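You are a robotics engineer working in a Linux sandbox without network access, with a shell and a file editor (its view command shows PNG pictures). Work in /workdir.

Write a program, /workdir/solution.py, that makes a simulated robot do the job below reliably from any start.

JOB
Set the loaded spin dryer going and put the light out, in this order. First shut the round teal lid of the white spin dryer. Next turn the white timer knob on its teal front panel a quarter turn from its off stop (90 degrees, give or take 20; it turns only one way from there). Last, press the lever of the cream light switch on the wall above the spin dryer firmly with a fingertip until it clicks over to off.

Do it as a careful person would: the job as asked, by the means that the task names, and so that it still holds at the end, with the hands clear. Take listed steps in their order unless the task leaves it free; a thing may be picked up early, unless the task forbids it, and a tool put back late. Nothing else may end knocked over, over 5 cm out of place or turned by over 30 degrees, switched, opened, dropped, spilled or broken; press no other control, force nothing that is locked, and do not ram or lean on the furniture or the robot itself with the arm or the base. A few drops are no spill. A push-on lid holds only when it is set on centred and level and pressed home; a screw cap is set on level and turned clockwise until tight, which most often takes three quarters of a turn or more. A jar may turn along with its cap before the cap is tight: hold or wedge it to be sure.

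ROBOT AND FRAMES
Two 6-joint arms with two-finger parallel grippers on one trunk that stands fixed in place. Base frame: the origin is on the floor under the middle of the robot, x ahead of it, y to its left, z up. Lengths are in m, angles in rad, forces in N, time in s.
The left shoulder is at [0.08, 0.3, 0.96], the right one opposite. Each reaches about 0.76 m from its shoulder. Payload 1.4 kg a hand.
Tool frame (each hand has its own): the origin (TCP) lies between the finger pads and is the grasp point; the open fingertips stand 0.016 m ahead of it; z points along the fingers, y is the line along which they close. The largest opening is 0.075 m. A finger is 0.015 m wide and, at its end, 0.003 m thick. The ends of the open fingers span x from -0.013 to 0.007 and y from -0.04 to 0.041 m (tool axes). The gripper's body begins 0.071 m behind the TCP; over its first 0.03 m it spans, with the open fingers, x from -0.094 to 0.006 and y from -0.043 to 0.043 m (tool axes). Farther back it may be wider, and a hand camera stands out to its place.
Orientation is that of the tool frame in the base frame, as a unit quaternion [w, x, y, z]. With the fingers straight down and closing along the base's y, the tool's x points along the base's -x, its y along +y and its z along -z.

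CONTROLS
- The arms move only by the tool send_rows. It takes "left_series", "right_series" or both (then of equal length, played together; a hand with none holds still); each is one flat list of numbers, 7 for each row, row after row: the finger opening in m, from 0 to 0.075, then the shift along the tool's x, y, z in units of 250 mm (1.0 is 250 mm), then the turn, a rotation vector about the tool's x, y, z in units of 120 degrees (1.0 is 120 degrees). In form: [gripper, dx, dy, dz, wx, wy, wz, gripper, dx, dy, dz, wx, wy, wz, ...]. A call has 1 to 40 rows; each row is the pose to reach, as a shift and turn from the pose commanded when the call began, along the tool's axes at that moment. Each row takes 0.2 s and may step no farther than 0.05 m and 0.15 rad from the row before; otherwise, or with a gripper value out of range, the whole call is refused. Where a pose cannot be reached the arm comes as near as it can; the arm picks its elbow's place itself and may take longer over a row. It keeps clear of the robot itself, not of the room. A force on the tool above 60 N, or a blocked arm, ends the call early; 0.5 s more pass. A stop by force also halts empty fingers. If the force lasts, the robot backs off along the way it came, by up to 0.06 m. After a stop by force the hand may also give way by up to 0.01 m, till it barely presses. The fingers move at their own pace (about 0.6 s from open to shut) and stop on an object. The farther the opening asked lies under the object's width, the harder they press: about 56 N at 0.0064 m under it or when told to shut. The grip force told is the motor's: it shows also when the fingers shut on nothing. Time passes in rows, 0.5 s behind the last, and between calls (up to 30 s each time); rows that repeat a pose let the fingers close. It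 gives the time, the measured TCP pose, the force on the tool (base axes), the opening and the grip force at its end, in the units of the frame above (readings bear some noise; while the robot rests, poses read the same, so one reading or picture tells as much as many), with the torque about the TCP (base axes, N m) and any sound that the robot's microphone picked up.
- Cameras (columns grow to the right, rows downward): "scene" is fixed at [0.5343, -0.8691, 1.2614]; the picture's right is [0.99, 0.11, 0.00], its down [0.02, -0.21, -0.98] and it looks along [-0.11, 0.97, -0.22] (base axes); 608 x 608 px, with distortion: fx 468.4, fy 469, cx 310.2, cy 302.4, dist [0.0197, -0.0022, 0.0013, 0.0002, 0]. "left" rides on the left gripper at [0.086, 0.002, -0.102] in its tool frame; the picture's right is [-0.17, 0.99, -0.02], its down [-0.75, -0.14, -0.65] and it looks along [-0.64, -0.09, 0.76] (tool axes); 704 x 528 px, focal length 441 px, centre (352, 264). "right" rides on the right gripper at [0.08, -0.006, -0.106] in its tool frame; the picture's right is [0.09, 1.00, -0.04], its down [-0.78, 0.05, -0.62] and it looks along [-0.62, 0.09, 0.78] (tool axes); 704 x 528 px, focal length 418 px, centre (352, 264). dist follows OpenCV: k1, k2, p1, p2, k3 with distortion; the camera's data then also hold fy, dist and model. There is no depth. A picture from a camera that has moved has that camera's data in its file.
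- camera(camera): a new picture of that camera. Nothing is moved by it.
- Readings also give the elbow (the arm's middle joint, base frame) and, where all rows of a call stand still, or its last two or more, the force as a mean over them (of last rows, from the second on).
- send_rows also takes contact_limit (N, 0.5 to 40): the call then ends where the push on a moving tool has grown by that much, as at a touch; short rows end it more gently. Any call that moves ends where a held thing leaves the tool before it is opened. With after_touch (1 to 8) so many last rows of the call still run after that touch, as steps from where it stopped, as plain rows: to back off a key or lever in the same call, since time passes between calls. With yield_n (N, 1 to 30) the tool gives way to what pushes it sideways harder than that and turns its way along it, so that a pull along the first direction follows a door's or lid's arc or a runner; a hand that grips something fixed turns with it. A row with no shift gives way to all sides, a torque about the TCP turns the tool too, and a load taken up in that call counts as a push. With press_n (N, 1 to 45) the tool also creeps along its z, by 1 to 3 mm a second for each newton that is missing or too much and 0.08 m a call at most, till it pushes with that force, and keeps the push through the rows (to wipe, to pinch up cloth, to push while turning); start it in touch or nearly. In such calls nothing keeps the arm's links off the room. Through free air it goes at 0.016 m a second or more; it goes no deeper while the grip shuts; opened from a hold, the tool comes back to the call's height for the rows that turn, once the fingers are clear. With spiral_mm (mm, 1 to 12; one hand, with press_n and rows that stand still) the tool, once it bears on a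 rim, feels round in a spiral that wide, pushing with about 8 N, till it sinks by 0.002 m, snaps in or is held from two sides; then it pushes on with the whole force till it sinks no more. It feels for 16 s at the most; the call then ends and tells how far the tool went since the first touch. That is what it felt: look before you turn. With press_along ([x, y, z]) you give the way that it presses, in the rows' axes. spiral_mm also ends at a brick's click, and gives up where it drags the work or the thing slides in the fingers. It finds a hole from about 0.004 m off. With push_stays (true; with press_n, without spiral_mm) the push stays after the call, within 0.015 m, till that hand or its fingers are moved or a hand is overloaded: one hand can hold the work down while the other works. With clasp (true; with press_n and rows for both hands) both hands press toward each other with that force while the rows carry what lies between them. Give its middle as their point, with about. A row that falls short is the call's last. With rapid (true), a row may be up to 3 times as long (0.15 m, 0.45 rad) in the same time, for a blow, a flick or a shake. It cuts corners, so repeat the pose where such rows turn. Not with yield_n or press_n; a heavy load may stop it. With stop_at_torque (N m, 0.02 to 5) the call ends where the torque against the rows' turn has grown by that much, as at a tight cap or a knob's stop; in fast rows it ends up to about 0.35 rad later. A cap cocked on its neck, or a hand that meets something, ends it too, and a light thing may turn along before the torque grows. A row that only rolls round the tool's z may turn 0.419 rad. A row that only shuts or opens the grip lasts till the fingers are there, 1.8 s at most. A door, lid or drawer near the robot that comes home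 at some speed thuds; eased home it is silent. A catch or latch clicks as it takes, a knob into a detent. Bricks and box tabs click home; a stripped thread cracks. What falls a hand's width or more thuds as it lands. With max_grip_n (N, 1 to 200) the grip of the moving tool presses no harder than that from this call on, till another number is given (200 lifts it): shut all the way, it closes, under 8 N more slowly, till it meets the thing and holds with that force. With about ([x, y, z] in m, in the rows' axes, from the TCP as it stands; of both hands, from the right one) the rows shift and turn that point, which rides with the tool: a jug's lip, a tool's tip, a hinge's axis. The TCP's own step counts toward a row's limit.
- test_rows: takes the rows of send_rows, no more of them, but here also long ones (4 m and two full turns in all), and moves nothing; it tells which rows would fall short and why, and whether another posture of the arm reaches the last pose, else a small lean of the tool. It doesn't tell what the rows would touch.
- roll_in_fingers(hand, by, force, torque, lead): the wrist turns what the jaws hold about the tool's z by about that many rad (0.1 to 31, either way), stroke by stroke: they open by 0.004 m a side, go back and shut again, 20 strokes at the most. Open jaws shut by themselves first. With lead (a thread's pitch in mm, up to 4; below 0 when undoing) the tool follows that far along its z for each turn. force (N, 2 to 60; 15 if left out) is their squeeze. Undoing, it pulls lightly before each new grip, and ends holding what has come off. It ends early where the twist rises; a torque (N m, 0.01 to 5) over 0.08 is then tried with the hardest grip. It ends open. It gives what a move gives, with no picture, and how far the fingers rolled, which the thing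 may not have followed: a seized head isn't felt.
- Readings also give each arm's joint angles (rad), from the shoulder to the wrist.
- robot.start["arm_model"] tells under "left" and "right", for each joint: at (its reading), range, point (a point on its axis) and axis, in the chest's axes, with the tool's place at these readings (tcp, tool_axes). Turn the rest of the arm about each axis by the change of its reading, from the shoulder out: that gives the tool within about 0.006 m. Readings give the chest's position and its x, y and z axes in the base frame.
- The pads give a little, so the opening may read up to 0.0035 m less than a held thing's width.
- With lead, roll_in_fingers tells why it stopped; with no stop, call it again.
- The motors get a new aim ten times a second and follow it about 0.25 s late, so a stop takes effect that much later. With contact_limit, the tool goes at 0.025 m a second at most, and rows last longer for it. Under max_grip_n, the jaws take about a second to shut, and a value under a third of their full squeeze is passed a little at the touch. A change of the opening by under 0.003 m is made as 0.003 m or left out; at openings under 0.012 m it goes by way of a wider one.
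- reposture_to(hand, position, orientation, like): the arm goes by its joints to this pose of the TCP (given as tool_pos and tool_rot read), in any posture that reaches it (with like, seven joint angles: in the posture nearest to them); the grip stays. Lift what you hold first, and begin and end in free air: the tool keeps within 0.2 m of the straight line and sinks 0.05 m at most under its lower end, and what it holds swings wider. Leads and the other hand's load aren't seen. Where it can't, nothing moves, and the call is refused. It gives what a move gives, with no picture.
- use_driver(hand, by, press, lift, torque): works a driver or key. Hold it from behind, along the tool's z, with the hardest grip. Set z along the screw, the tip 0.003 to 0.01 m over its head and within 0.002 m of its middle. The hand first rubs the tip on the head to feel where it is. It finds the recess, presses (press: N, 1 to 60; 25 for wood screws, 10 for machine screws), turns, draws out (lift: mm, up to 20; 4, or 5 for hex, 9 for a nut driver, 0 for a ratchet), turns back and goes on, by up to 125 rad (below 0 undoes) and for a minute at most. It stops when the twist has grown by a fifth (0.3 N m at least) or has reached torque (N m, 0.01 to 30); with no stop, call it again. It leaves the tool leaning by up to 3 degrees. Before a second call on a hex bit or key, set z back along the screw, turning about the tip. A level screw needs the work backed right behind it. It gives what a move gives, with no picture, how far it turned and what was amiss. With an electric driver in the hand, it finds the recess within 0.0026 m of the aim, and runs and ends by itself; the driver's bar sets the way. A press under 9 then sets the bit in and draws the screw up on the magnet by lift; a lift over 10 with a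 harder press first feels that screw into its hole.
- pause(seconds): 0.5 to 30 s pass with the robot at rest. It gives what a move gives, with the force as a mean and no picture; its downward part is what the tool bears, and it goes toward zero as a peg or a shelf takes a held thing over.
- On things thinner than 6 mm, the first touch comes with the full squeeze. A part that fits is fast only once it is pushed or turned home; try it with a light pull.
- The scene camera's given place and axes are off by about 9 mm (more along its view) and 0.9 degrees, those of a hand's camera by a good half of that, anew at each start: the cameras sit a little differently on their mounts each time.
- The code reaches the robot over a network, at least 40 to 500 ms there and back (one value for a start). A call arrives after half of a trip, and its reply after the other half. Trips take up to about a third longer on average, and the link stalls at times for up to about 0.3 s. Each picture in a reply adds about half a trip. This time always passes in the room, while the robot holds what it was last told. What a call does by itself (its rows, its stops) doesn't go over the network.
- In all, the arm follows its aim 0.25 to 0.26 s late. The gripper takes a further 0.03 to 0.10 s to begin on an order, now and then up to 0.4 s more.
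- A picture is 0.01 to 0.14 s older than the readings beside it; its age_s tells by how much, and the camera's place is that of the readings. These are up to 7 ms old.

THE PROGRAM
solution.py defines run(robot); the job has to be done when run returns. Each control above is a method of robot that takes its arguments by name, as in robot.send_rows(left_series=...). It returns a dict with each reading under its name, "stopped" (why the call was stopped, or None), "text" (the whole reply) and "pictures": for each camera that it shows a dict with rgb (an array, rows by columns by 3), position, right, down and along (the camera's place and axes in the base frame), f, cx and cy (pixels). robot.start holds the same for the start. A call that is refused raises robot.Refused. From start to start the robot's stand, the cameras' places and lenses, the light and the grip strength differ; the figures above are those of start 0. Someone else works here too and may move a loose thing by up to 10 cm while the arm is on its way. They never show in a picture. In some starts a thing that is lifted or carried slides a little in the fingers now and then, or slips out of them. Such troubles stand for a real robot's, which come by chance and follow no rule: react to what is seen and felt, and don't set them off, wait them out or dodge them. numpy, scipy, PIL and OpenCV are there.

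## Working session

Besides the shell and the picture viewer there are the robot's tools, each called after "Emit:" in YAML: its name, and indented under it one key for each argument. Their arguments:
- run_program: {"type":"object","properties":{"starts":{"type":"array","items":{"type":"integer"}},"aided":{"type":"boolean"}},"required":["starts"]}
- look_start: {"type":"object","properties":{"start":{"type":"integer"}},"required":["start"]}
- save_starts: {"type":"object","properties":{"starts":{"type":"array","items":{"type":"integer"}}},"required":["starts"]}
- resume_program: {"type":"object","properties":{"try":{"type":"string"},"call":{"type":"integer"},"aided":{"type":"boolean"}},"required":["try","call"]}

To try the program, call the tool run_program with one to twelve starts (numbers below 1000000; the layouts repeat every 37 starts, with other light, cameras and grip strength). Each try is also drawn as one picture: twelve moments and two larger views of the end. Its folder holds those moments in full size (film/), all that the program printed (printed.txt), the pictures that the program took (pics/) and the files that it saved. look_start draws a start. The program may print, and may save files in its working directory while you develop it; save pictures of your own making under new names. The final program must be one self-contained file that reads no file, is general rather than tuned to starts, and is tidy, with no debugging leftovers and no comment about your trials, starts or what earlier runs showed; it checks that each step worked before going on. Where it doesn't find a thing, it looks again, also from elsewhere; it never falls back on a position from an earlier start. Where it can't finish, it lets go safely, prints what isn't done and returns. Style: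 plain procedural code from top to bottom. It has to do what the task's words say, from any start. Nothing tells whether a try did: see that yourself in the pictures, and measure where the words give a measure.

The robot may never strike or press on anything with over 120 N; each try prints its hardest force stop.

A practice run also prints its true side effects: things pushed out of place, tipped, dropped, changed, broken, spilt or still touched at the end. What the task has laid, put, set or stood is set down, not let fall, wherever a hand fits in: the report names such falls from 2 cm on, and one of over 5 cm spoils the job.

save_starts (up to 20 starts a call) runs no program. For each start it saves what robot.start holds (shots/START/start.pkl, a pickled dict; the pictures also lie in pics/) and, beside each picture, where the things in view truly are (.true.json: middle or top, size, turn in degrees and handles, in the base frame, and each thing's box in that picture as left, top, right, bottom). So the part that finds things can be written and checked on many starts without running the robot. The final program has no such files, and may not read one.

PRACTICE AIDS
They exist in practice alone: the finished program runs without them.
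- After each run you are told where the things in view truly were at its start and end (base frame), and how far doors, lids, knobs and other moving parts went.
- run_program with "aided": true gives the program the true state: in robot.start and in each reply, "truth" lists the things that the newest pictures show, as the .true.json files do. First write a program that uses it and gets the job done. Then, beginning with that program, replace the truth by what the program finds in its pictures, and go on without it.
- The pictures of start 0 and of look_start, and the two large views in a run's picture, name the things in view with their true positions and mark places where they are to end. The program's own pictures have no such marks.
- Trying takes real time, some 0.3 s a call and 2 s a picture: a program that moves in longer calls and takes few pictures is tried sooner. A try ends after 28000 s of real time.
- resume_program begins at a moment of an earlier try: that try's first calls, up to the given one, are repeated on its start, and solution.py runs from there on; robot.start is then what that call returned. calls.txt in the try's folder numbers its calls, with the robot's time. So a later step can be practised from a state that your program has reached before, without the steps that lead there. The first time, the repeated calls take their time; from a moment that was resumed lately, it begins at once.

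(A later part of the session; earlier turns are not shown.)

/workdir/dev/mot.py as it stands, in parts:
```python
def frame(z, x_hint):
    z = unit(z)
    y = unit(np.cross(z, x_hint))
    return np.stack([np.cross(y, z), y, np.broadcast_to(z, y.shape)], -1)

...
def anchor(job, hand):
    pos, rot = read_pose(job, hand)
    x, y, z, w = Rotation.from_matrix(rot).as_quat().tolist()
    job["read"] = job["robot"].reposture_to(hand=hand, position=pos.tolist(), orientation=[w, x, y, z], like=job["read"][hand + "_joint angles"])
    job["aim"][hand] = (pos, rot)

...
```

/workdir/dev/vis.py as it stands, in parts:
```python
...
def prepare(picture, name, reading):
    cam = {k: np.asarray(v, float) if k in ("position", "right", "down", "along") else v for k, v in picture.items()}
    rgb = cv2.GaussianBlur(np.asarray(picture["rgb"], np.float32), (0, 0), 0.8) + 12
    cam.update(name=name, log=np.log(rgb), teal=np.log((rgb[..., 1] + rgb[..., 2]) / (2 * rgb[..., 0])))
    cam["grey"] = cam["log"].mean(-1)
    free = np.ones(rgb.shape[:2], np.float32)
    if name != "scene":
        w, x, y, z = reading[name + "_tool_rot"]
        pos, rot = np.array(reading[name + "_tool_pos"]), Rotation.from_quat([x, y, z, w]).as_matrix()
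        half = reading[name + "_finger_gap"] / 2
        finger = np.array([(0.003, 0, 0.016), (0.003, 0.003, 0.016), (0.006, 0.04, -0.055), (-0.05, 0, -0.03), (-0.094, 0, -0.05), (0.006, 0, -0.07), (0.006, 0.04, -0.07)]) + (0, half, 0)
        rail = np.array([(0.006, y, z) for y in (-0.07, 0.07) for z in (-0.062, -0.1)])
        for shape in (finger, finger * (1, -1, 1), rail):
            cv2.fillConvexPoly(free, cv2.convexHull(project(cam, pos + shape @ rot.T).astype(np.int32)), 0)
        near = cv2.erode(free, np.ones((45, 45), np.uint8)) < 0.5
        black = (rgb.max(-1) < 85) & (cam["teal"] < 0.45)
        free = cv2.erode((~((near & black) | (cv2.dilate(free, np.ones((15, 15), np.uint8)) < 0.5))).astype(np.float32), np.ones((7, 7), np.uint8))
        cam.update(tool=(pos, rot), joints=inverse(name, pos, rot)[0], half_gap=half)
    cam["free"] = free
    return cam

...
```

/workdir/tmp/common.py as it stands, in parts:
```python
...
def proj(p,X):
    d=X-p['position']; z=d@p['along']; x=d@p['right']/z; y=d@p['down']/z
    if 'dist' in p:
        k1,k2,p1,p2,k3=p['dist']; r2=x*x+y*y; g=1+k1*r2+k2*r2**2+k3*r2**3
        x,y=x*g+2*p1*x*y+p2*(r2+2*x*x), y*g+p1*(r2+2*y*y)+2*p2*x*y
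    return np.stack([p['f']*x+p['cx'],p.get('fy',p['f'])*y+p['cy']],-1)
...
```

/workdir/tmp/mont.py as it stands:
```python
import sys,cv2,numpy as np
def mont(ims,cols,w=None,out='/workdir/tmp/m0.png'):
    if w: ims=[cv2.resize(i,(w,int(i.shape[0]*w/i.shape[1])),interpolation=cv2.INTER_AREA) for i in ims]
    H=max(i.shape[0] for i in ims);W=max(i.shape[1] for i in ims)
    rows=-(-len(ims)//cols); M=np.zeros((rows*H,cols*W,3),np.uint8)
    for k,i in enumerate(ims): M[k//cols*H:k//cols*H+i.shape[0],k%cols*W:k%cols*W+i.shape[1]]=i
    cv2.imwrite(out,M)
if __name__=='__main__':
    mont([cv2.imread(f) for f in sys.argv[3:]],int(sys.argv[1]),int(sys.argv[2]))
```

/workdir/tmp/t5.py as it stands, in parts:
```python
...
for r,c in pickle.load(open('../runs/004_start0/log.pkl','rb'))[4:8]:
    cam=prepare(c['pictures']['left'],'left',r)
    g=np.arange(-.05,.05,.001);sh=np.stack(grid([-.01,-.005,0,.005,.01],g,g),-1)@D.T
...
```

```bash
mkdir -p /workdir/src; cd /workdir/src
cat > a_head.py <<'EOF'
"""Shuts the spin dryer's lid, turns its timer a quarter turn and switches the light off.

The outlines of the dryer and of the switch are fitted to every picture. One running estimate holds
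their places together with the errors of the cameras and of the arms' joint readings.

Work is planned in the dryer frame: its origin is the foot of the knob, x points into the dryer and
toward the wall behind it, y to the left and z up.
"""
import cv2
import numpy as np
from scipy.spatial.transform import Rotation

X, Y, Z = np.eye(3)
HANDS = ("left", "right")

# The arms; their joints are swing, shoulder, elbow, wrist pitch, wrist yaw and roll.
FOOT = {"left": np.array([0.06, 0.3, 0.96]), "right": np.array([0.06, -0.3, 0.96])}
SHOULDER, UPPER, FORE, FORE_BEND, WRIST = 0.02, 0.264, 0.2523, 0.240, 0.074
HAND_Z, HAND_X = 0.1665, 0.044
LOW = np.array([-2.58, -1.0, 0.42, -1.536, -1.4, -2.059])
HIGH = np.array([2.58, 2.059, 3.054, 1.536, 1.4, 2.059])
TUCKED = np.array([-0.6, 2.2, 1.0, 0.0, 0.0])

# The hand, in tool axes.
OPEN, SHUT = 0.075, 0.0
FINGERTIP = np.array([0.0, 0.0, 0.016])
PADS = np.array([-0.003, 0.0, 0.007])
LENS = np.array([0.083, 0.0, -0.104])
FINGER_EDGE = np.array([(0.004, 0.017, -0.034), (0.004, 0.0075, -0.010), (0.004, 0.003, 0.016),
                        (0.004, 0.0, 0.016), (-0.005, 0.0, 0.016), (-0.018, 0.0, 0.001)])
FINGER_HULL = np.array([(0.003, 0.0, 0.016), (0.003, 0.003, 0.016), (0.006, 0.04, -0.055), (-0.05, 0.0, -0.03),
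                        (-0.094, 0.0, -0.05), (0.006, 0.0, -0.07), (0.006, 0.04, -0.07)])

# The shape of the dryer. The lid's own frame runs from the hinge to its front, left and out of its top.
PANEL_HALF, PANEL_LOW, PANEL_HIGH, PANEL_ROUND = 0.082, -0.0513, 0.0996, 0.0045
WINDOW_HALF, WINDOW_LOW, WINDOW_HIGH = 0.0453, 0.061, 0.088
KNOB_FOOT_R, KNOB_FACE_R, KNOB_HEIGHT = 0.0205, 0.019, 0.0205
DRUM_X, DRUM_R, DRUM_TOP, SKIRT_Z = 0.195, 0.1705, 0.126, -0.277
RIM_R, MOUTH_R, BASKET_R, BASKET_TOP = 0.16, 0.1494, 0.119, 0.105
HINGE = np.array([0.36, 0.0, 0.145])
LID_MID, LID_R, LID_UNDER, LID_OVER = 0.165, 0.1634, -0.017, -0.008
LID_ANGLES = np.radians(np.arange(0.0, 93.0, 1.5))
WALL_X = 0.413

# The shape of the switch, from the middle of its plate's face.
PLATE_HALF, PLATE_HIGH, PLATE_THICK = 0.035, 0.0575, 0.005
SCREW_Z, SCREW_R = 0.035, 0.003
LEVER_LENGTH, LEVER_HALF, LEVER_THICK, LEVER_THROW = 0.021, 0.006, 0.007, np.radians(18)

# The parts of the running estimate, and how far each may be off before anything has been seen.
DRYER, SWITCH = slice(0, 4), slice(4, 7)
CAMERA_ERROR = {"scene": slice(7, 13), "left": slice(13, 19), "right": slice(19, 25)}
JOINT_ERROR = {"left": slice(25, 31), "right": slice(31, 37)}
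SPREAD = np.r_[[0.3] * 4, 0.008, 0.3, 0.3, [0.006] * 3, [0.01] * 3, ([0.003] * 3 + [0.007] * 3) * 2,
               np.radians([1.5, 1.5, 1.5, 3.0, 2.0, 2.5] * 2)]


# Geometry

def unit(v):
    return v / np.linalg.norm(v, axis=-1, keepdims=True)


def dot(a, b):
    return (a * b).sum(-1)


def times(amount, vector):
    return np.asarray(amount)[..., None] * vector


def turn(vectors):
    """Rotation matrices for rotation vectors."""
    return Rotation.from_rotvec(np.reshape(vectors, (-1, 3))).as_matrix().reshape(np.shape(vectors) + (3,))


def pointing(z):
    """Tool axes with the fingers along z and the camera's side as low as it can be."""
    y = unit(np.cross(z, -Z))
    return np.stack([np.cross(y, unit(z)), y, unit(z)], -1)


def grid(*ranges):
    return [values.ravel() for values in np.meshgrid(*ranges, indexing="ij")]


def ring(count):
    """Outward and tangent directions round the z axis."""
    angle = (np.arange(count) + 0.5) * 2 * np.pi / count
    outward = times(np.cos(angle), X) + times(np.sin(angle), Y)
    return outward, np.cross(Z, outward)


def lid_axes(angle):
    """The lid's axes in the dryer frame; the matrix is its own inverse."""
    return turn(times(angle, Y)) * (-1, 1, 1)


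def dryer_frame(estimate):
    return estimate[DRYER][:3], turn(estimate[DRYER][3] * Z)


def forward(hand, q):
    """The tool's place and axes at joint angles q, and points along the arm."""
    out = times(np.cos(q[..., 0]), X) + times(np.sin(q[..., 0]), Y)
    side = np.cross(Z, out)
    leans = (q[..., 1], q[..., 1] + q[..., 2] - FORE_BEND, q[..., 1] + q[..., 2] + q[..., 3])
    upper, fore, link = (times(np.sin(lean), out) + times(np.cos(lean), Z) for lean in leans)
    shoulder = FOOT[hand] + SHOULDER * out
    elbow = shoulder + UPPER * upper
    knuckle = elbow + FORE * fore
    wrist = knuckle + WRIST * link
    z = times(np.cos(q[..., 4]), link) + times(np.sin(q[..., 4]), side)
    unrolled = np.cross(side, link)
    x = times(np.cos(q[..., 5]), unrolled) + times(np.sin(q[..., 5]), np.cross(z, unrolled))
    arm = [*np.linspace(shoulder, elbow, 4)[:3], *np.linspace(elbow, knuckle, 5), wrist - 0.06 * unrolled]
    return wrist + HAND_Z * z + HAND_X * x, np.stack([x, np.cross(z, x), z], -1), np.stack(arm, -2)


def inverse(hand, pos, rot):
    """Joint angles for tool poses; what is out of reach comes out with the elbow past its limit."""
    x, z = rot[..., 0], rot[..., 2]
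    wrist = pos - HAND_Z * z - HAND_X * x - FOOT[hand]
    out = unit(wrist * (1, 1, 0))
    side = np.cross(Z, out)
    pitch = (np.arctan2(dot(z, out), z[..., 2]) + 1.0) % (2 * np.pi) - 1.0
    far = dot(wrist, out) - SHOULDER - WRIST * np.sin(pitch)
    high = wrist[..., 2] - WRIST * np.cos(pitch)
    bend = np.arccos(np.clip((far ** 2 + high ** 2 - UPPER ** 2 - FORE ** 2) / (2 * UPPER * FORE), -1, 1))
    shoulder = np.arctan2(far, high) - np.arctan2(FORE * np.sin(bend), UPPER + FORE * np.cos(bend))
    elbow = bend + FORE_BEND
    unrolled = np.cross(side, times(np.sin(pitch), out) + times(np.cos(pitch), Z))
    return np.stack([np.arctan2(out[..., 1], out[..., 0]), shoulder, elbow, pitch - shoulder - elbow,
                     np.arcsin(np.clip(dot(z, side), -1, 1)),
                     np.arctan2(dot(x, np.cross(z, unrolled)), dot(x, unrolled))], -1)


EOF
cat > b_move.py <<'EOF'
# Keeping clear

def hand_balls(gap):
    """Balls that cover the hand, as x, y, z and radius in tool axes, from the fingertips back."""
    y = gap / 2
    side = [(-0.003, y + 0.002, 0.010, 0.006), (-0.025, y + 0.004, -0.012, 0.006), (0, y + 0.008, -0.02, 0.007),
            (-0.05, y + 0.008, -0.037, 0.008), (-0.088, y + 0.018, -0.055, 0.008), (0, y + 0.03, -0.06, 0.01),
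            (-0.04, y + 0.03, -0.06, 0.01), (-0.088, 0.036, -0.08, 0.01), (0, 0.036, -0.08, 0.01)]
    middle = [(0.092, 0, -0.112, 0.025), (0.04, 0, -0.12, 0.012), (-0.044, 0, -0.11, 0.03), (-0.044, 0, -0.165, 0.03)]
    return np.array([(a, sign * b, c, radius) for a, b, c, radius in side for sign in (-1, 1)] + middle)


def arm_balls(hand, q, gap):
    pos, rot, arm = forward(hand, q)
    balls = hand_balls(gap)
    centres = pos[..., None, :] + balls[:, :3] @ np.swapaxes(rot, -1, -2)
    return np.concatenate([centres, arm[..., 2:, :]], -2), np.r_[balls[:, 3], [0.04] * 7], arm[..., :3, :]


def box_distance(p, low, high):
    d = np.maximum(np.asarray(low) - p, p - np.asarray(high))
    return np.linalg.norm(np.maximum(d, 0), axis=-1) + np.minimum(d.max(-1), 0)


def can_distance(p, middle, radius, low, high):
    radial = np.hypot(p[..., 0] - middle, p[..., 1]) - radius
    axial = np.maximum(low - p[..., 2], p[..., 2] - high)
    return np.hypot(np.maximum(radial, 0), np.maximum(axial, 0)) + np.minimum(np.maximum(radial, axial), 0)


def clearance(job, hand, q, gap, lid=None, touching=False):
    """The arm's least distance from the robot and the room; when touching, the fingers' ends do not count."""
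    centres, radii, upper_arm = arm_balls(hand, q, gap)
    other = HANDS[hand == "left"]
    other_arm = arm_balls(other, posture(job, other), SHUT)[0][[0, 8, 18, 20, -6, -4, -2, -1]]
    origin, axes = dryer_frame(job["estimate"])
    p = (centres - origin) @ axes
    on_lid = (p - HINGE) @ lid_axes(job["lid"] if lid is None else lid)
    own_arm = np.linalg.norm(centres[..., None, :] - upper_arm[..., None, :, :], axis=-1).min(-1) - 0.02
    room = np.min([
        np.where(radii < 0.04, own_arm, 1.0),
        np.linalg.norm(centres[..., None, :] - other_arm, axis=-1).min(-1) - 0.06,
        box_distance(centres, (-0.14, -0.45, 0.80), (0.16, 0.45, 0.88)),  # the bar that bears the arms
        box_distance(centres, (-0.12, -0.09, 0.0), (0.09, 0.09, 0.88)),  # the trunk
        box_distance(centres, (-0.12, -0.05, 0.88), (0.09, 0.05, 1.7)),  # the mast
        WALL_X - p[..., 0],
        box_distance(p, (WALL_X - 0.02, 0.21, -1), (1, 0.30, 2)),  # the door frame
        box_distance(p, (0.2, -1, 0.58), (1, 0.065, 1.2)),  # the shelf
        box_distance(p, (0.33, 0.0, 0.49), (1, 0.05, 0.6)),  # its bracket
        box_distance(p, (-0.18, -1, -1), (1, -0.27, 0.22)),  # the sink
        can_distance(p, DRUM_X, DRUM_R, -1, DRUM_TOP),
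        box_distance(p, (0, -PANEL_HALF, PANEL_LOW), (0.08, PANEL_HALF, PANEL_HIGH)),
        can_distance(on_lid, LID_MID, LID_R, LID_UNDER, 0.002),
        box_distance(on_lid, (0.288, -0.042, 0), (0.302, 0.042, 0.034)),  # the lid's handle
    ], 0) - radii
    return room[..., 6 if touching else 0:].min(-1)


def joint_room(job, hand, q):
    """How far the joints are from their limits, both as they truly stand and as they read."""
    both = np.stack([q, q - job["estimate"][JOINT_ERROR[hand]]])
    return np.minimum(both - LOW, HIGH - both).min((0, -1))


def joints_for(job, hand, pos, rot):
    """True joint angles for tool poses in the dryer frame."""
    origin, axes = dryer_frame(job["estimate"])
    return inverse(hand, origin + pos @ axes.T, axes @ rot)


def choose(job, pos, rot, gap, dislike, lid=None, hands=HANDS):
    """The hand and the best of several tool paths (paths by steps, dryer frame), or None if none can be done."""
    best, best_score = None, -np.inf
    for hand in hands:
        q = joints_for(job, hand, pos, rot)
        ease = joint_room(job, hand, q).min(-1) / 0.2
        able = np.flatnonzero(ease > 0)
        if len(able):
            ease = np.minimum(ease[able], clearance(job, hand, q[able], gap, lid, touching=True).min(-1) / 0.02)
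            score = np.where(ease > 0.1, np.minimum(ease, 1) - dislike.ravel()[able], -np.inf)
            if score.max() > best_score:
                best_score, k = score.max(), able[score.argmax()]
                best = hand, pos[k], rot[k]
    return best


# Moving

def read_pose(reading, hand):
    w, x, y, z = reading[hand + "_tool_rot"]
    return np.array(reading[hand + "_tool_pos"]), Rotation.from_quat([x, y, z, w]).as_matrix()


def posture(job, hand):
    """The arm's true joint angles."""
    return inverse(hand, *read_pose(job["reading"], hand)) + job["estimate"][JOINT_ERROR[hand]]


def tool_place(job, hand):
    """Where the tool truly is, in the dryer frame."""
    origin, axes = dryer_frame(job["estimate"])
    return (forward(hand, posture(job, hand))[0] + job["estimate"][CAMERA_ERROR[hand]][:3] - origin) @ axes


def anchor(job, hand):
    """Commands the arm to where it stands, so that the pose from which rows count is known."""
    pos, rot = read_pose(job["reading"], hand)
    x, y, z, w = Rotation.from_matrix(rot).as_quat().tolist()
    job["reading"] = job["robot"].reposture_to(hand=hand, position=pos.tolist(), orientation=[w, x, y, z],
                                               like=job["reading"][hand + "_joint angles"])
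    job["aim"][hand] = inverse(hand, pos, rot)


def play(job, hand, aims, gap, pace=1.0, **options):
    """Sends rows that lead the arm through commanded joint angles."""
    steps = [job["aim"][hand]]
    for aim in aims:
        pos, rot, _ = forward(hand, np.linspace(steps[-1], aim, 11))
        shift = np.linalg.norm(np.diff(pos, axis=0), axis=1).max()
        twist = Rotation.from_matrix(np.swapaxes(rot[:-1], 1, 2) @ rot[1:]).magnitude().max()
        count = max(10 * shift / 0.035, 10 * twist / 0.12, abs(aim - steps[-1]).max() / 0.15) / pace
        steps.extend(np.linspace(steps[-1], aim, int(count) + 2)[1:])
    for first in range(1, len(steps), 24):
        part = np.array(steps[first - 1:first + 24])
        pos, rot, _ = forward(hand, part)
        rows = np.c_[np.full(len(part), gap), (pos - pos[0]) @ rot[0] / 0.25,
                     Rotation.from_matrix(rot[0].T @ rot).as_rotvec() / np.radians(120)][1:]
        job["reading"] = job["robot"].send_rows(**{hand + "_series": rows.ravel().tolist()}, **options)
        job["aim"][hand] = part[-1]
        stopped = job["reading"]["stopped"]
        if stopped:
            anchor(job, hand)
            raise RuntimeError(f"the {hand} arm was stopped ({stopped})")


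def follow(job, hand, pos, rot, gap, pace=0.4, **options):
    """Leads the tool through poses in the dryer frame."""
    origin, axes = dryer_frame(job["estimate"])
    q = joints_for(job, hand, pos - job["estimate"][CAMERA_ERROR[hand]][:3] @ axes, rot)
    play(job, hand, np.atleast_2d(q - job["estimate"][JOINT_ERROR[hand]]), gap, pace, **options)


def settle(job, hand, pos, rot, gap, lead):
    """Goes to a pose and makes up for what friction leaves; gives the lead that the command needs for that."""
    follow(job, hand, pos + lead, rot, gap)
    for _ in range(4):
        miss = pos - tool_place(job, hand)
        if np.linalg.norm(miss) < 0.002 or np.linalg.norm(lead + miss) > 0.025:
            break
        lead = lead + 0.8 * miss
        follow(job, hand, pos + lead, rot, gap)
    return lead


def set_fingers(job, hand, gap):
    play(job, hand, [job["aim"][hand]] * 5, gap, max_grip_n=30)


def travel(job, hand, goal, gap):
    """Takes the arm through free air to true joint angles, bending the way round whatever is in it."""
    here = posture(job, hand)
    width = max(gap, job["reading"][hand + "_finger_gap"])
    needed = min(0.04, clearance(job, hand, np.array([here, goal]), width).min() - 0.003)
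    way = np.linspace(here, goal, 4)
    random = np.random.default_rng(0)
    for scatter in (0.0, 0.6, 0.4, 0.3, 0.2, 0.8, 0.4, 0.2, 0.1):
        ways = np.repeat(way[None], 100 if scatter else 1, 0)
        ways[1:, 1:3] += random.normal(size=ways[1:, 1:3].shape) * random.uniform(0, scatter, (len(ways) - 1, 1, 1))
        ways[1:, 1:3] = np.clip(ways[1:, 1:3], LOW + 0.15, HIGH - 0.15)
        q = np.linspace(ways[:, :-1], ways[:, 1:], 12)
        room = clearance(job, hand, q, width)
        wrist_out = np.linalg.norm((forward(hand, q)[2][..., -2, :] - FOOT[hand])[..., :2], axis=-1)
        room = np.minimum(room, wrist_out - 0.03)
        lengths = np.linalg.norm(np.diff(ways, axis=1), axis=-1)
        cost = (lengths * (1 + 100 * np.maximum(0.05 - room, 0).mean(0))).sum(-1)
        least = room.min((0, 2))
        best = (cost + 300 * np.maximum(needed - least, 0)).argmin()
        way = ways[best]
        if least[best] >= needed and scatter < 0.35:
            break
    if least[best] < min(needed, 0.015):
        raise RuntimeError(f"the {hand} arm has no clear way")
    play(job, hand, way[1:] - job["estimate"][JOINT_ERROR[hand]], gap)
    if np.linalg.norm(forward(hand, goal)[0] - forward(hand, posture(job, hand))[0]) > 0.035:
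        anchor(job, hand)
        raise RuntimeError(f"the {hand} arm did not arrive")


def tuck(job, hand):
    """Draws the arm in, with its camera toward the dryer."""
    origin, axes = dryer_frame(job["estimate"])
    toward = origin + 0.12 * axes[:, 0] - FOOT[hand]
    travel(job, hand, np.r_[np.arctan2(toward[1], toward[0]), TUCKED], OPEN)


def viewpoints(job, hand, target, nearest, farthest):
    """Free postures from which the hand's camera has a point above its fingers, and the directions to them."""
    random = np.random.default_rng(0)
    away = unit(random.normal(size=(6000, 3)))
    lens = target + times(random.uniform(nearest, farthest, len(away)), away)
    rot = pointing(-away) @ turn(times(random.uniform(-0.8, 0.8, len(away)), Z)) @ turn(0.45 * Y)
    q = joints_for(job, hand, lens - rot @ LENS, rot)
    able = joint_room(job, hand, q) > 0.2
    able &= np.linalg.norm((forward(hand, q)[2][:, -2] - FOOT[hand])[:, :2], axis=-1) > 0.1
    able[able] = clearance(job, hand, q[able], OPEN) > 0.06
    return q[able], away[able]


EOF
cat > c_see.py <<'EOF'
# Pictures

def project(view, points):
    d = (points - view["position"]) @ view["axes"]
    depth = np.maximum(d[..., 2], 0.35 * np.linalg.norm(d, axis=-1))
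    x, y = d[..., 0] / depth, d[..., 1] / depth
    k1, k2, p1, p2, k3 = view.get("dist", np.zeros(5))
    r2 = np.minimum(x * x + y * y, 1.5)
    gain = 1 + r2 * (k1 + r2 * (k2 + r2 * k3))
    u = x * gain + 2 * p1 * x * y + p2 * (r2 + 2 * x * x)
    v = y * gain + p1 * (r2 + 2 * y * y) + 2 * p2 * x * y
    return np.stack([view["f"] * u + view["cx"], view.get("fy", view["f"]) * v + view["cy"]], -1) - 0.5


def sample(image, pixels):
    flat = pixels.reshape(-1, 2).astype(np.float32)
    values = cv2.remap(image, np.resize(flat, (len(flat) // 1024 + 1, 1024, 2)), None, cv2.INTER_LINEAR)
    return values.reshape(-1, *image.shape[2:])[:len(flat)].reshape(pixels.shape[:-1] + image.shape[2:])


def moved(view, error):
    """The view with its camera shifted and turned."""
    return dict(view, position=view["position"] + error[:3], axes=turn(error[3:]) @ view["axes"])


def seen_from(view, origin, axes):
    """The view with its camera's place given in another frame."""
    return dict(view, position=(view["position"] - origin) @ axes, axes=axes.T @ view["axes"])


def make_view(name, picture, reading):
    """A picture with its colour maps and a mask of what the hand leaves free. A hand's camera is put in tool axes."""
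    rgb = cv2.GaussianBlur(np.asarray(picture["rgb"], np.float32), (0, 0), 0.8) + 12
    view = dict(picture, name=name, position=np.asarray(picture["position"], float),
                axes=np.stack([picture["right"], picture["down"], picture["along"]], -1), log=np.log(rgb),
                teal=np.log((rgb[..., 1] + rgb[..., 2]) / (2 * rgb[..., 0])), free=np.ones(rgb.shape[:2], np.float32))
    if name == "scene":
        return view
    view = seen_from(view, *read_pose(reading, name))
    finger = FINGER_HULL + reading[name + "_finger_gap"] / 2 * Y
    rail = np.stack(grid([0.006], [-0.07, 0.07], [-0.062, -0.1]), -1)
    hand = np.zeros(rgb.shape[:2], np.uint8)
    for shape in (finger, finger * (1, -1, 1), rail):
        cv2.fillConvexPoly(hand, cv2.convexHull(project(view, shape).astype(np.int32)), 1)
    black = (rgb.max(-1) < 85) & (view["teal"] < 0.45)
    hand = cv2.erode(hand, np.ones((15, 15))) | (cv2.dilate(hand, np.ones((45, 45))) & black)
    return dict(view, free=1 - cv2.dilate(hand, np.ones((7, 7))).astype(np.float32),
                joints=inverse(name, *read_pose(reading, name)))


def placed(view, estimate):
    """The view with its camera where the estimate has it, in the dryer frame."""
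    name = view["name"]
    if name != "scene":
        pos, rot, _ = forward(name, view["joints"] + estimate[JOINT_ERROR[name]])
        view = dict(view, position=pos + rot @ view["position"], axes=rot @ view["axes"])
    return seen_from(moved(view, estimate[CAMERA_ERROR[name]]), *dryer_frame(estimate))


# Outlines: lists of edges, each with its kind, its points, its tangents and the directions across it

def edge(kind, points, tangent, across, keep=True):
    keep = np.broadcast_to(keep, len(points))
    return (kind, *(np.broadcast_to(v, points.shape)[keep] for v in (points, tangent, across)))


def rectangle(half, low, high, inset, spacing):
    """The sides of an upright rectangle, as points, tangent and outward direction."""
    sides = []
    for outward, distance, tangent, first, last in ((Y, half, Z, low, high), (-Y, half, Z, low, high),
                                                    (Z, high, Y, -half, half), (-Z, -low, Y, -half, half)):
        along = np.linspace(first + inset, last - inset, max(3, round((last - first) / spacing)))
        sides.append((distance * outward + times(along, tangent), tangent, outward))
    return sides


def finger_outline(eye):
    edges = []
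    for side in (-1, 1):
        corners = (FINGER_EDGE + OPEN / 2 * Y) * (1, side, 1)
        for a, b, outward in zip(corners, corners[1:], (side * Y, side * Y, Z, -side * Y, -side * Y)):
            edges.append(edge("black", a + times(np.linspace(0.2, 0.8, 6), b - a), unit(b - a), outward))
    return edges


def panel_outline(eye):
    edges = []
    for p, tangent, outward in rectangle(PANEL_HALF, PANEL_LOW, PANEL_HIGH, 0.012, 0.011):
        if (eye - p[0]) @ outward > 0:
            p[:, 0] = DRUM_X - np.sqrt(DRUM_R ** 2 - p[:, 1] ** 2)
            edges.append(edge("teal", p, tangent, X, dot(eye - p, (p - DRUM_X * X) * (1, 1, 0)) > 0))
        elif eye[0] < 0:
            p += PANEL_ROUND * (X - outward)
            normal = unit(np.cross(eye - p, tangent))
            normal = times(np.sign(normal @ outward), normal)
            edges.append(edge("teal", p + PANEL_ROUND * normal, tangent, normal))
    for p, tangent, outward in rectangle(WINDOW_HALF, WINDOW_LOW, WINDOW_HIGH, 0.004, 0.011):
        edges.append(edge("teal", p, tangent, -outward, -eye[0] > 1.3 * eye @ eye))
    outward, tangent = (v[:, [2, 0, 1]] for v in ring(24))
    foot, face = KNOB_FOOT_R * outward, KNOB_FACE_R * outward - KNOB_HEIGHT * X
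    flank = dot(eye - foot, outward - X * (KNOB_FOOT_R - KNOB_FACE_R) / KNOB_HEIGHT) > 0
    return edges + [edge("teal", np.where(flank[:, None], foot, face), tangent, -outward, unit(eye)[0] < -0.4)]


def dryer_outline(eye):
    edges = panel_outline(eye)
    axis = DRUM_X * X
    level = (eye - axis) * (1, 1, 0)
    for sign in (-1, 1):
        outward = turn(sign * Z * np.arccos(min(DRUM_R / np.linalg.norm(level), 1))) @ unit(level)
        p = axis + DRUM_R * outward + times(np.linspace(SKIRT_Z + 0.02, DRUM_TOP - 0.02, 18), Z)
        edges.append(edge("plain", p, Z, outward, (p[:, 2] < PANEL_LOW - 0.1) | (outward[0] > -0.6)))
    outward, tangent = ring(48)
    facing = dot(unit(eye - axis - DRUM_R * outward), outward)
    edges.append(edge("teal", axis + DRUM_R * outward + SKIRT_Z * Z, tangent, Z, facing > 0.15))
    if eye[2] > DRUM_TOP + 0.2 * np.linalg.norm(level):
        edges.append(edge("plain", axis + RIM_R * outward + DRUM_TOP * Z, tangent, outward, facing < -0.5))
        edges.append(edge("plain", axis + MOUTH_R * outward + DRUM_TOP * Z, tangent, outward, facing > 0))
        p = axis + BASKET_R * outward + BASKET_TOP * Z
        at_mouth = p + (eye - p) * (DRUM_TOP - BASKET_TOP) / (eye[2] - BASKET_TOP) - axis
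        in_sight = np.hypot(at_mouth[:, 0], at_mouth[:, 1]) < MOUTH_R - 0.01
        edges.append(edge("plain", p, tangent, outward, in_sight & (facing < -0.3)))
    return edges


def lid_rim(eye, angle):
    axes = lid_axes(angle)
    eye = (eye - HINGE) @ axes
    outward, tangent = ring(48)
    p = LID_MID * X + LID_R * outward
    flank = dot(eye - p, outward) > 0
    over = flank == (eye[2] < LID_OVER)
    p[:, 2] = np.where(over, LID_OVER, LID_UNDER)
    return edge("tinted", HINGE + p @ axes, tangent @ axes, np.where(over[:, None], Z, -Z) @ axes,
                flank | (abs(eye[2] - LID_OVER) > 0.02))


# Fitting outlines to pictures

def edge_in_picture(view, points, tangents, across):
    """The pixels of an edge and its normals there."""
    pixels = project(view, points)
    normals = unit(project(view, points + 0.001 * tangents) - pixels + 1e-12)[:, ::-1] * (1, -1)
    return pixels, times(np.sign(dot(normals, project(view, points + 0.001 * across) - pixels)), normals)


def edge_strength(view, kind, pixels, normals, reach):
    """How much the picture looks like an edge of this kind, pixel by pixel along the normals, and what is in view."""
    across = np.arange(-reach - 2.0, reach + 3.0)[:, None, None] * normals[:, None, None]
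    along = np.array([-2.0, 0.0, 2.0])[:, None] * (normals[:, ::-1] * (1, -1))[:, None, None]
    spots = pixels[:, None, None] + across + along
    free = sample(view["free"], spots).min(2) > 0.99
    profile = sample(view["teal" if kind in ("teal", "tinted") else "log"], spots).mean(2)
    step = profile[:, 2:] - profile[:, :-2]
    if kind == "plain":
        strength = np.linalg.norm(step, axis=-1) / 0.25
    elif kind == "black":
        strength = step.mean(-1) / 0.2
    else:
        strength = -step / (0.25 if kind == "teal" else 0.1)
    return np.maximum(strength, 0) * (free[:, 2:] & free[:, :-2]), free[:, reach + 2]


def match_edges(view, outline, reach):
    """Points of the outline with the picture's nearest edges and their normals, and how many points are in view."""
    matches, in_view = [], 0
    offsets = np.arange(-reach, reach + 1.0)
    for kind, points, tangents, across in outline(view["position"]):
        pixels, normals = edge_in_picture(view, points, tangents, across)
        strength, visible = edge_strength(view, kind, pixels, normals, reach)
        before, at, after = strength[:, :-2], strength[:, 1:-1], strength[:, 2:]
        score = np.minimum(at, 1 + 0.1 * at) * (at >= before) * (at > after) * np.exp(-0.5 * (offsets / reach) ** 2)
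        peak = np.arange(len(points)), score.argmax(1)
        fine = 0.5 * (before - after)[peak] / np.minimum((before - 2 * at + after)[peak], -1e-6)
        seen = pixels + times(offsets[peak[1]] + np.clip(fine, -1, 1), normals)
        found = visible & (score[peak] > 0) & (at[peak] > 0.35)
        matches.append(np.stack([np.c_[points, seen, normals][found]])[0])
        in_view += visible.sum()
    return (*np.split(np.concatenate(matches), [3, 5], axis=1), in_view)


def fit(view_for, outline, guess, prior, covariance, reaches):
    """Finds the numbers for which view_for lays the outline on the picture's edges, weighed against a prior.

    Gives the count of points that fit, their share of those in view, the numbers and their covariance.
    """
    values, known = guess, np.linalg.inv(covariance)
    for reach in reaches:
        points, seen, normals, in_view = match_edges(view_for(values), outline, reach)
        misfit, *nudged = [dot(project(view_for(v), points) - seen, normals)
                           for v in (values, *(values + 1e-5 * np.eye(len(values))))]
        slope = (np.array(nudged) - misfit) / 1e-5
        for _ in range(3):
            weight = 1 / ((1 + (2 * misfit / reach) ** 2) * (1.5 + reach / 2)) ** 2
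            information = known + (slope * weight) @ slope.T
            change = -np.linalg.solve(information, slope @ (weight * misfit) + known @ (values - prior))
            values, misfit = values + change, misfit + change @ slope
    count = (abs(misfit) < 1.8).sum()
    return count, count / max(in_view, 1), values, np.linalg.inv(information)


def mount_error(view, mean_picture):
    """How a hand's camera sits off its given place, told by the open fingers in the mean of its pictures."""
    view = dict(view, log=mean_picture, free=np.ones_like(view["free"]))
    sideways = np.linspace(-0.012, 0.012, 25)
    shifts = np.stack(grid(sideways, sideways, np.linspace(-0.015, 0.015, 11)), -1) @ view["axes"].T
    score = 0
    for _, points, tangents, across in finger_outline(view["position"]):
        normals = edge_in_picture(view, points, tangents, across)[1]
        pixels = project(view, points - shifts[:, None])
        contrast = sample(mean_picture, pixels + 3 * normals) - sample(mean_picture, pixels - 3 * normals)
        score = score + np.clip(contrast.mean(-1), -0.5, 0.5).sum(-1)
    guess = np.r_[shifts[score.argmax()], 0, 0, 0]
    return fit(lambda error: moved(view, error), finger_outline, guess, np.zeros(6), 0.005 ** 2 * np.eye(6),
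               (6, 4, 3))[2]


def take_view(job, name):
    job["reading"] = job["robot"].pause(seconds=0.5)
    view = make_view(name, job["robot"].camera(camera=name)["pictures"][name], job["reading"])
    if name == "scene":
        return view
    pictures = job["finger pictures"][name]
    if len(pictures) < 5 and job["reading"][name + "_finger_gap"] > OPEN - 0.001:
        pictures.append(view["log"])
        job["mount"][name] = mount_error(view, np.mean(pictures, 0))
    forget(job, CAMERA_ERROR[name])
    return moved(view, job["mount"][name])


def forget(job, part):
    job["estimate"][part] = 0
    job["covariance"][part] = job["covariance"][:, part] = 0
    job["covariance"][part, part] = np.diag(SPREAD[part] ** 2)


def accept(job, fits, least_count):
    """Makes the best of some fits the running estimate, if it is a good one."""
    count, share, estimate, covariance = max(fits, key=lambda f: f[0] * f[1], default=(0, 0, None, None))
    if count < least_count or share < 0.55:
        return False
    job.update(estimate=estimate, covariance=covariance)
    return True


# Finding the dryer

def dryer_patches():
    """Points on the teal panel, on the white drum and in the dark basket."""
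    y, z = grid(np.linspace(-0.07, 0.07, 6), np.linspace(-0.037, 0.095, 6))
    bare = (np.hypot(y, z) > 0.035) & ((abs(y) > 0.05) | (abs(z - 0.073) > 0.016))
    teal = (0.003 * X + times(y, Y) + times(z, Z))[bare]
    angle, z = np.c_[grid(np.radians(np.arange(-60, 61, 15)), [-0.2, -0.14, 0.125]),
                     grid(np.radians([-52, 52]), [-0.08, -0.03, 0.02, 0.07])]
    wall = np.stack([DRUM_X - RIM_R * np.cos(angle), RIM_R * np.sin(angle), z], -1)
    white = np.r_[wall, (DRUM_X, 0, DRUM_TOP) + 0.152 * ring(20)[0]]
    dark = (DRUM_X, 0, BASKET_TOP) + np.r_[0.03 * ring(4)[0], 0.075 * ring(12)[0]]
    return teal, white, dark


def patch_maps(view):
    """How well each pixel suits each of the dryer's patches."""
    grey = view["log"].mean(-1)
    teal = np.clip((view["teal"] - 0.3) / 0.25, 0, 1)
    light = np.clip((grey - np.median(grey[view["free"] > 0]) + 0.55) / 0.5, 0, 1)
    maps = 2 * teal - 0.6, 1.3 * ((1 - teal) * light - teal - 0.5), 0.7 * ((1 - teal) * (1 - light) - 0.4)
    return [cv2.GaussianBlur(m * view["free"], (0, 0), 2) for m in maps]


def dryer_guesses(view):
    """Likely places and headings of the dryer, for a view whose camera is given in the base frame."""
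    rows, columns = np.nonzero((view["teal"] * view["free"])[::7, ::7] > 0.42)
    pixels = 7 * np.c_[columns, rows][::len(rows) // 400 + 1]
    rays = unit(np.c_[(pixels - (view["cx"], view["cy"])) / view["f"], np.ones(len(pixels))]) @ view["axes"].T
    spots = (view["position"] + times(np.geomspace(0.25, 3.2, 50), rays[:, None])).reshape(-1, 3) - 0.03 * Z
    spots = spots[(np.hypot(spots[:, 0], spots[:, 1]) < 1.0) & (abs(spots[:, 2] - 0.7) < 0.25)]
    maps, found = patch_maps(view), []
    for heading in np.radians(np.arange(-180, 180, 8)):
        axes = turn(heading * Z)
        facing = spots[unit((spots - view["position"]) * (1, 1, 0)) @ axes[:, 0] > 0.2]
        if len(facing):
            score = sum(sample(m, project(view, facing[:, None] + p @ axes.T)).mean(-1)
                        for m, p in zip(maps, dryer_patches()))
            found.append((score.max(), facing[score.argmax()], heading))
    return [np.r_[spot + nearer * (view["position"] - spot), heading]
            for _, spot, heading in sorted(found, key=lambda f: -f[0])[:3] for nearer in (0.0, 0.08, 0.16)]


def aligned(view, estimate):
    """The estimate with the camera turned so that the dryer's patches lie best on the picture."""
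    here = placed(view, estimate)
    spins = np.stack(grid(*[np.radians(np.arange(-10, 11))] * 2, [0]), -1) @ here["axes"].T
    score = sum(sample(m, project(here, here["position"] + (p - here["position"]) @ turn(spins))).mean(-1)
                for m, p in zip(patch_maps(view), dryer_patches()))
    guess = estimate.copy()
    guess[CAMERA_ERROR[view["name"]]][3:] += dryer_frame(estimate)[1] @ spins[(score - 3 * dot(spins, spins)).argmax()]
    return guess


def spot_dryer(job, view):
    """Seeks the dryer anywhere in a picture."""
    forget(job, DRYER)
    fits = []
    for pose in dryer_guesses(placed(view, job["estimate"])):
        guess = job["estimate"].copy()
        guess[DRYER] = pose
        fits.append(fit(lambda e: placed(view, e), dryer_outline, guess, guess, job["covariance"],
                        (14, 12, 9, 7, 5, 4, 3)))
    return accept(job, fits, 70)


def track_dryer(job, view, outline=dryer_outline):
    """Refines the estimate with a picture of the dryer where it is expected."""
    fits = [fit(lambda e: placed(view, e), outline, guess, job["estimate"], job["covariance"], reaches)
            for guess in (job["estimate"], aligned(view, job["estimate"]))
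            for reaches in ((24, 16, 10, 7, 5, 4), (10, 7, 5, 4))]
    return accept(job, fits, 45)


def lid_votes(job, view):
    """For each angle of the lid, the share of its rim that the picture shows there."""
    view = placed(view, job["estimate"])
    votes = []
    for angle in LID_ANGLES:
        kind, *rim = lid_rim(view["position"], angle)
        strength = edge_strength(view, kind, *edge_in_picture(view, *rim), 2)[0].max(1)
        votes.append(np.clip((strength - 0.2) / 0.6, 0, 1).sum() / 48)
    return np.array(votes)


EOF
sed -i 's/matches.append(np.stack(\[np.c_\[points, seen, normals\]\[found\]\])\[0\])/matches.append(np.c_[points, seen, normals][found])/' c_see.py
cd ../tmp
cat > w.py <<'EOF'
from common import *
from mont import mont
import time,glob
for f in sorted(glob.glob('/workdir/src/[a-f]_*.py')): exec(compile(open(f).read(),f,'exec'))
def draw(view,edges,txt=''):
    im=np.ascontiguousarray(view['rgb'][...,::-1]).copy()
    im[view['free']<.5]=im[view['free']<.5]//2+np.array([60,0,0],np.uint8)
    for kind,p,_,_ in edges:
        for u in project(view,p):
            if abs(u).max()<2000: cv2.circle(im,tuple(int(round(k)) for k in u),2,{'teal':(0,0,255),'tinted':(255,0,255),'plain':(0,255,255)}.get(kind,(0,255,0)),-1)
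    cv2.putText(im,txt,(5,25),0,.8,(0,255,0),2)
    return im
class Fake:
    def pause(s,seconds): return s.r
    def camera(s,camera): return {'pictures':{camera:s.p}}
def newjob(): return {'robot':Fake(),'estimate':np.zeros(len(SPREAD)),'covariance':np.diag(SPREAD**2),'finger pictures':{'left':[],'right':[]},'mount':{}}
def feed(job,n,r,p):
    job['robot'].r=r;job['robot'].p=p;return take_view(job,n)
_acc=accept
LAST=[0]
def accept(job,fits,n):
    LAST[0]=[(int(f[0]),round(float(f[1]),2)) for f in fits];return _acc(job,fits,n)
EOF
cat > u1.py <<'EOF'
exec(open('w.py').read())
for s in [24,4,15,18,36,32]:
    o,D,lid,log=pickle.load(open(f'../runs/007_start{s}/log.pkl','rb'))
    job=newjob();print('start',s,np.degrees(lid))
    for n,r,p in log[:3]:
        if n!='scene': job['finger pictures'][n].append(make_view(n,p,r)['log'])
    for i,(n,r,p) in enumerate(log[3:]):
        t=time.time();v=feed(job,n,r,p)
        e0=job['estimate'].copy()
        tp=tool_place(job,n) if i else 0
        ok=spot_dryer(job,v) if i==0 else track_dryer(job,v)
        e=job['estimate'];lv=lid_votes(job,v)
        print(n[0],ok,max(LAST[0],key=lambda f:f[0]*f[1]),'eye',placed(v,e)['position'].round(2),'err',((e[:3]-o)*1000).round(),np.degrees(e[3]-np.arctan2(D[1,0],D[0,0])).round(1),'jump',((tool_place(job,n)-tp)*1000).round() if i else '','slip',(e[CAMERA_ERROR[n]]*1000).round(),'lid',np.degrees(LID_ANGLES[lv.argmax()]).round(1),lv.max().round(2),'%.1fs'%(time.time()-t))
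    print(np.degrees(e[25:]).round(1))
EOF
python3 u1.py
```

```text
start 24 86.1
s True (158, 0.94) eye [-0.6  -0.5   0.65] err [-2. -7. -1.] -0.7 jump  slip [ 0.  0. -0.  4. -4. -0.] lid 85.5 0.95 0.6s
l True (102, 0.84) eye [-0.02  0.53  0.37] err [-12. -10.   0.] 0.2 jump [ 10.   9. -14.] slip [ 1.  1. -0.  0.  1. -0.] lid 84.0 0.17 0.3s
l False (16, 0.89) eye [0.25 0.53 0.11] err [-12. -10.   0.] 0.2 jump [0. 0. 0.] slip [0. 0. 0. 0. 0. 0.] lid 84.0 0.55 0.3s
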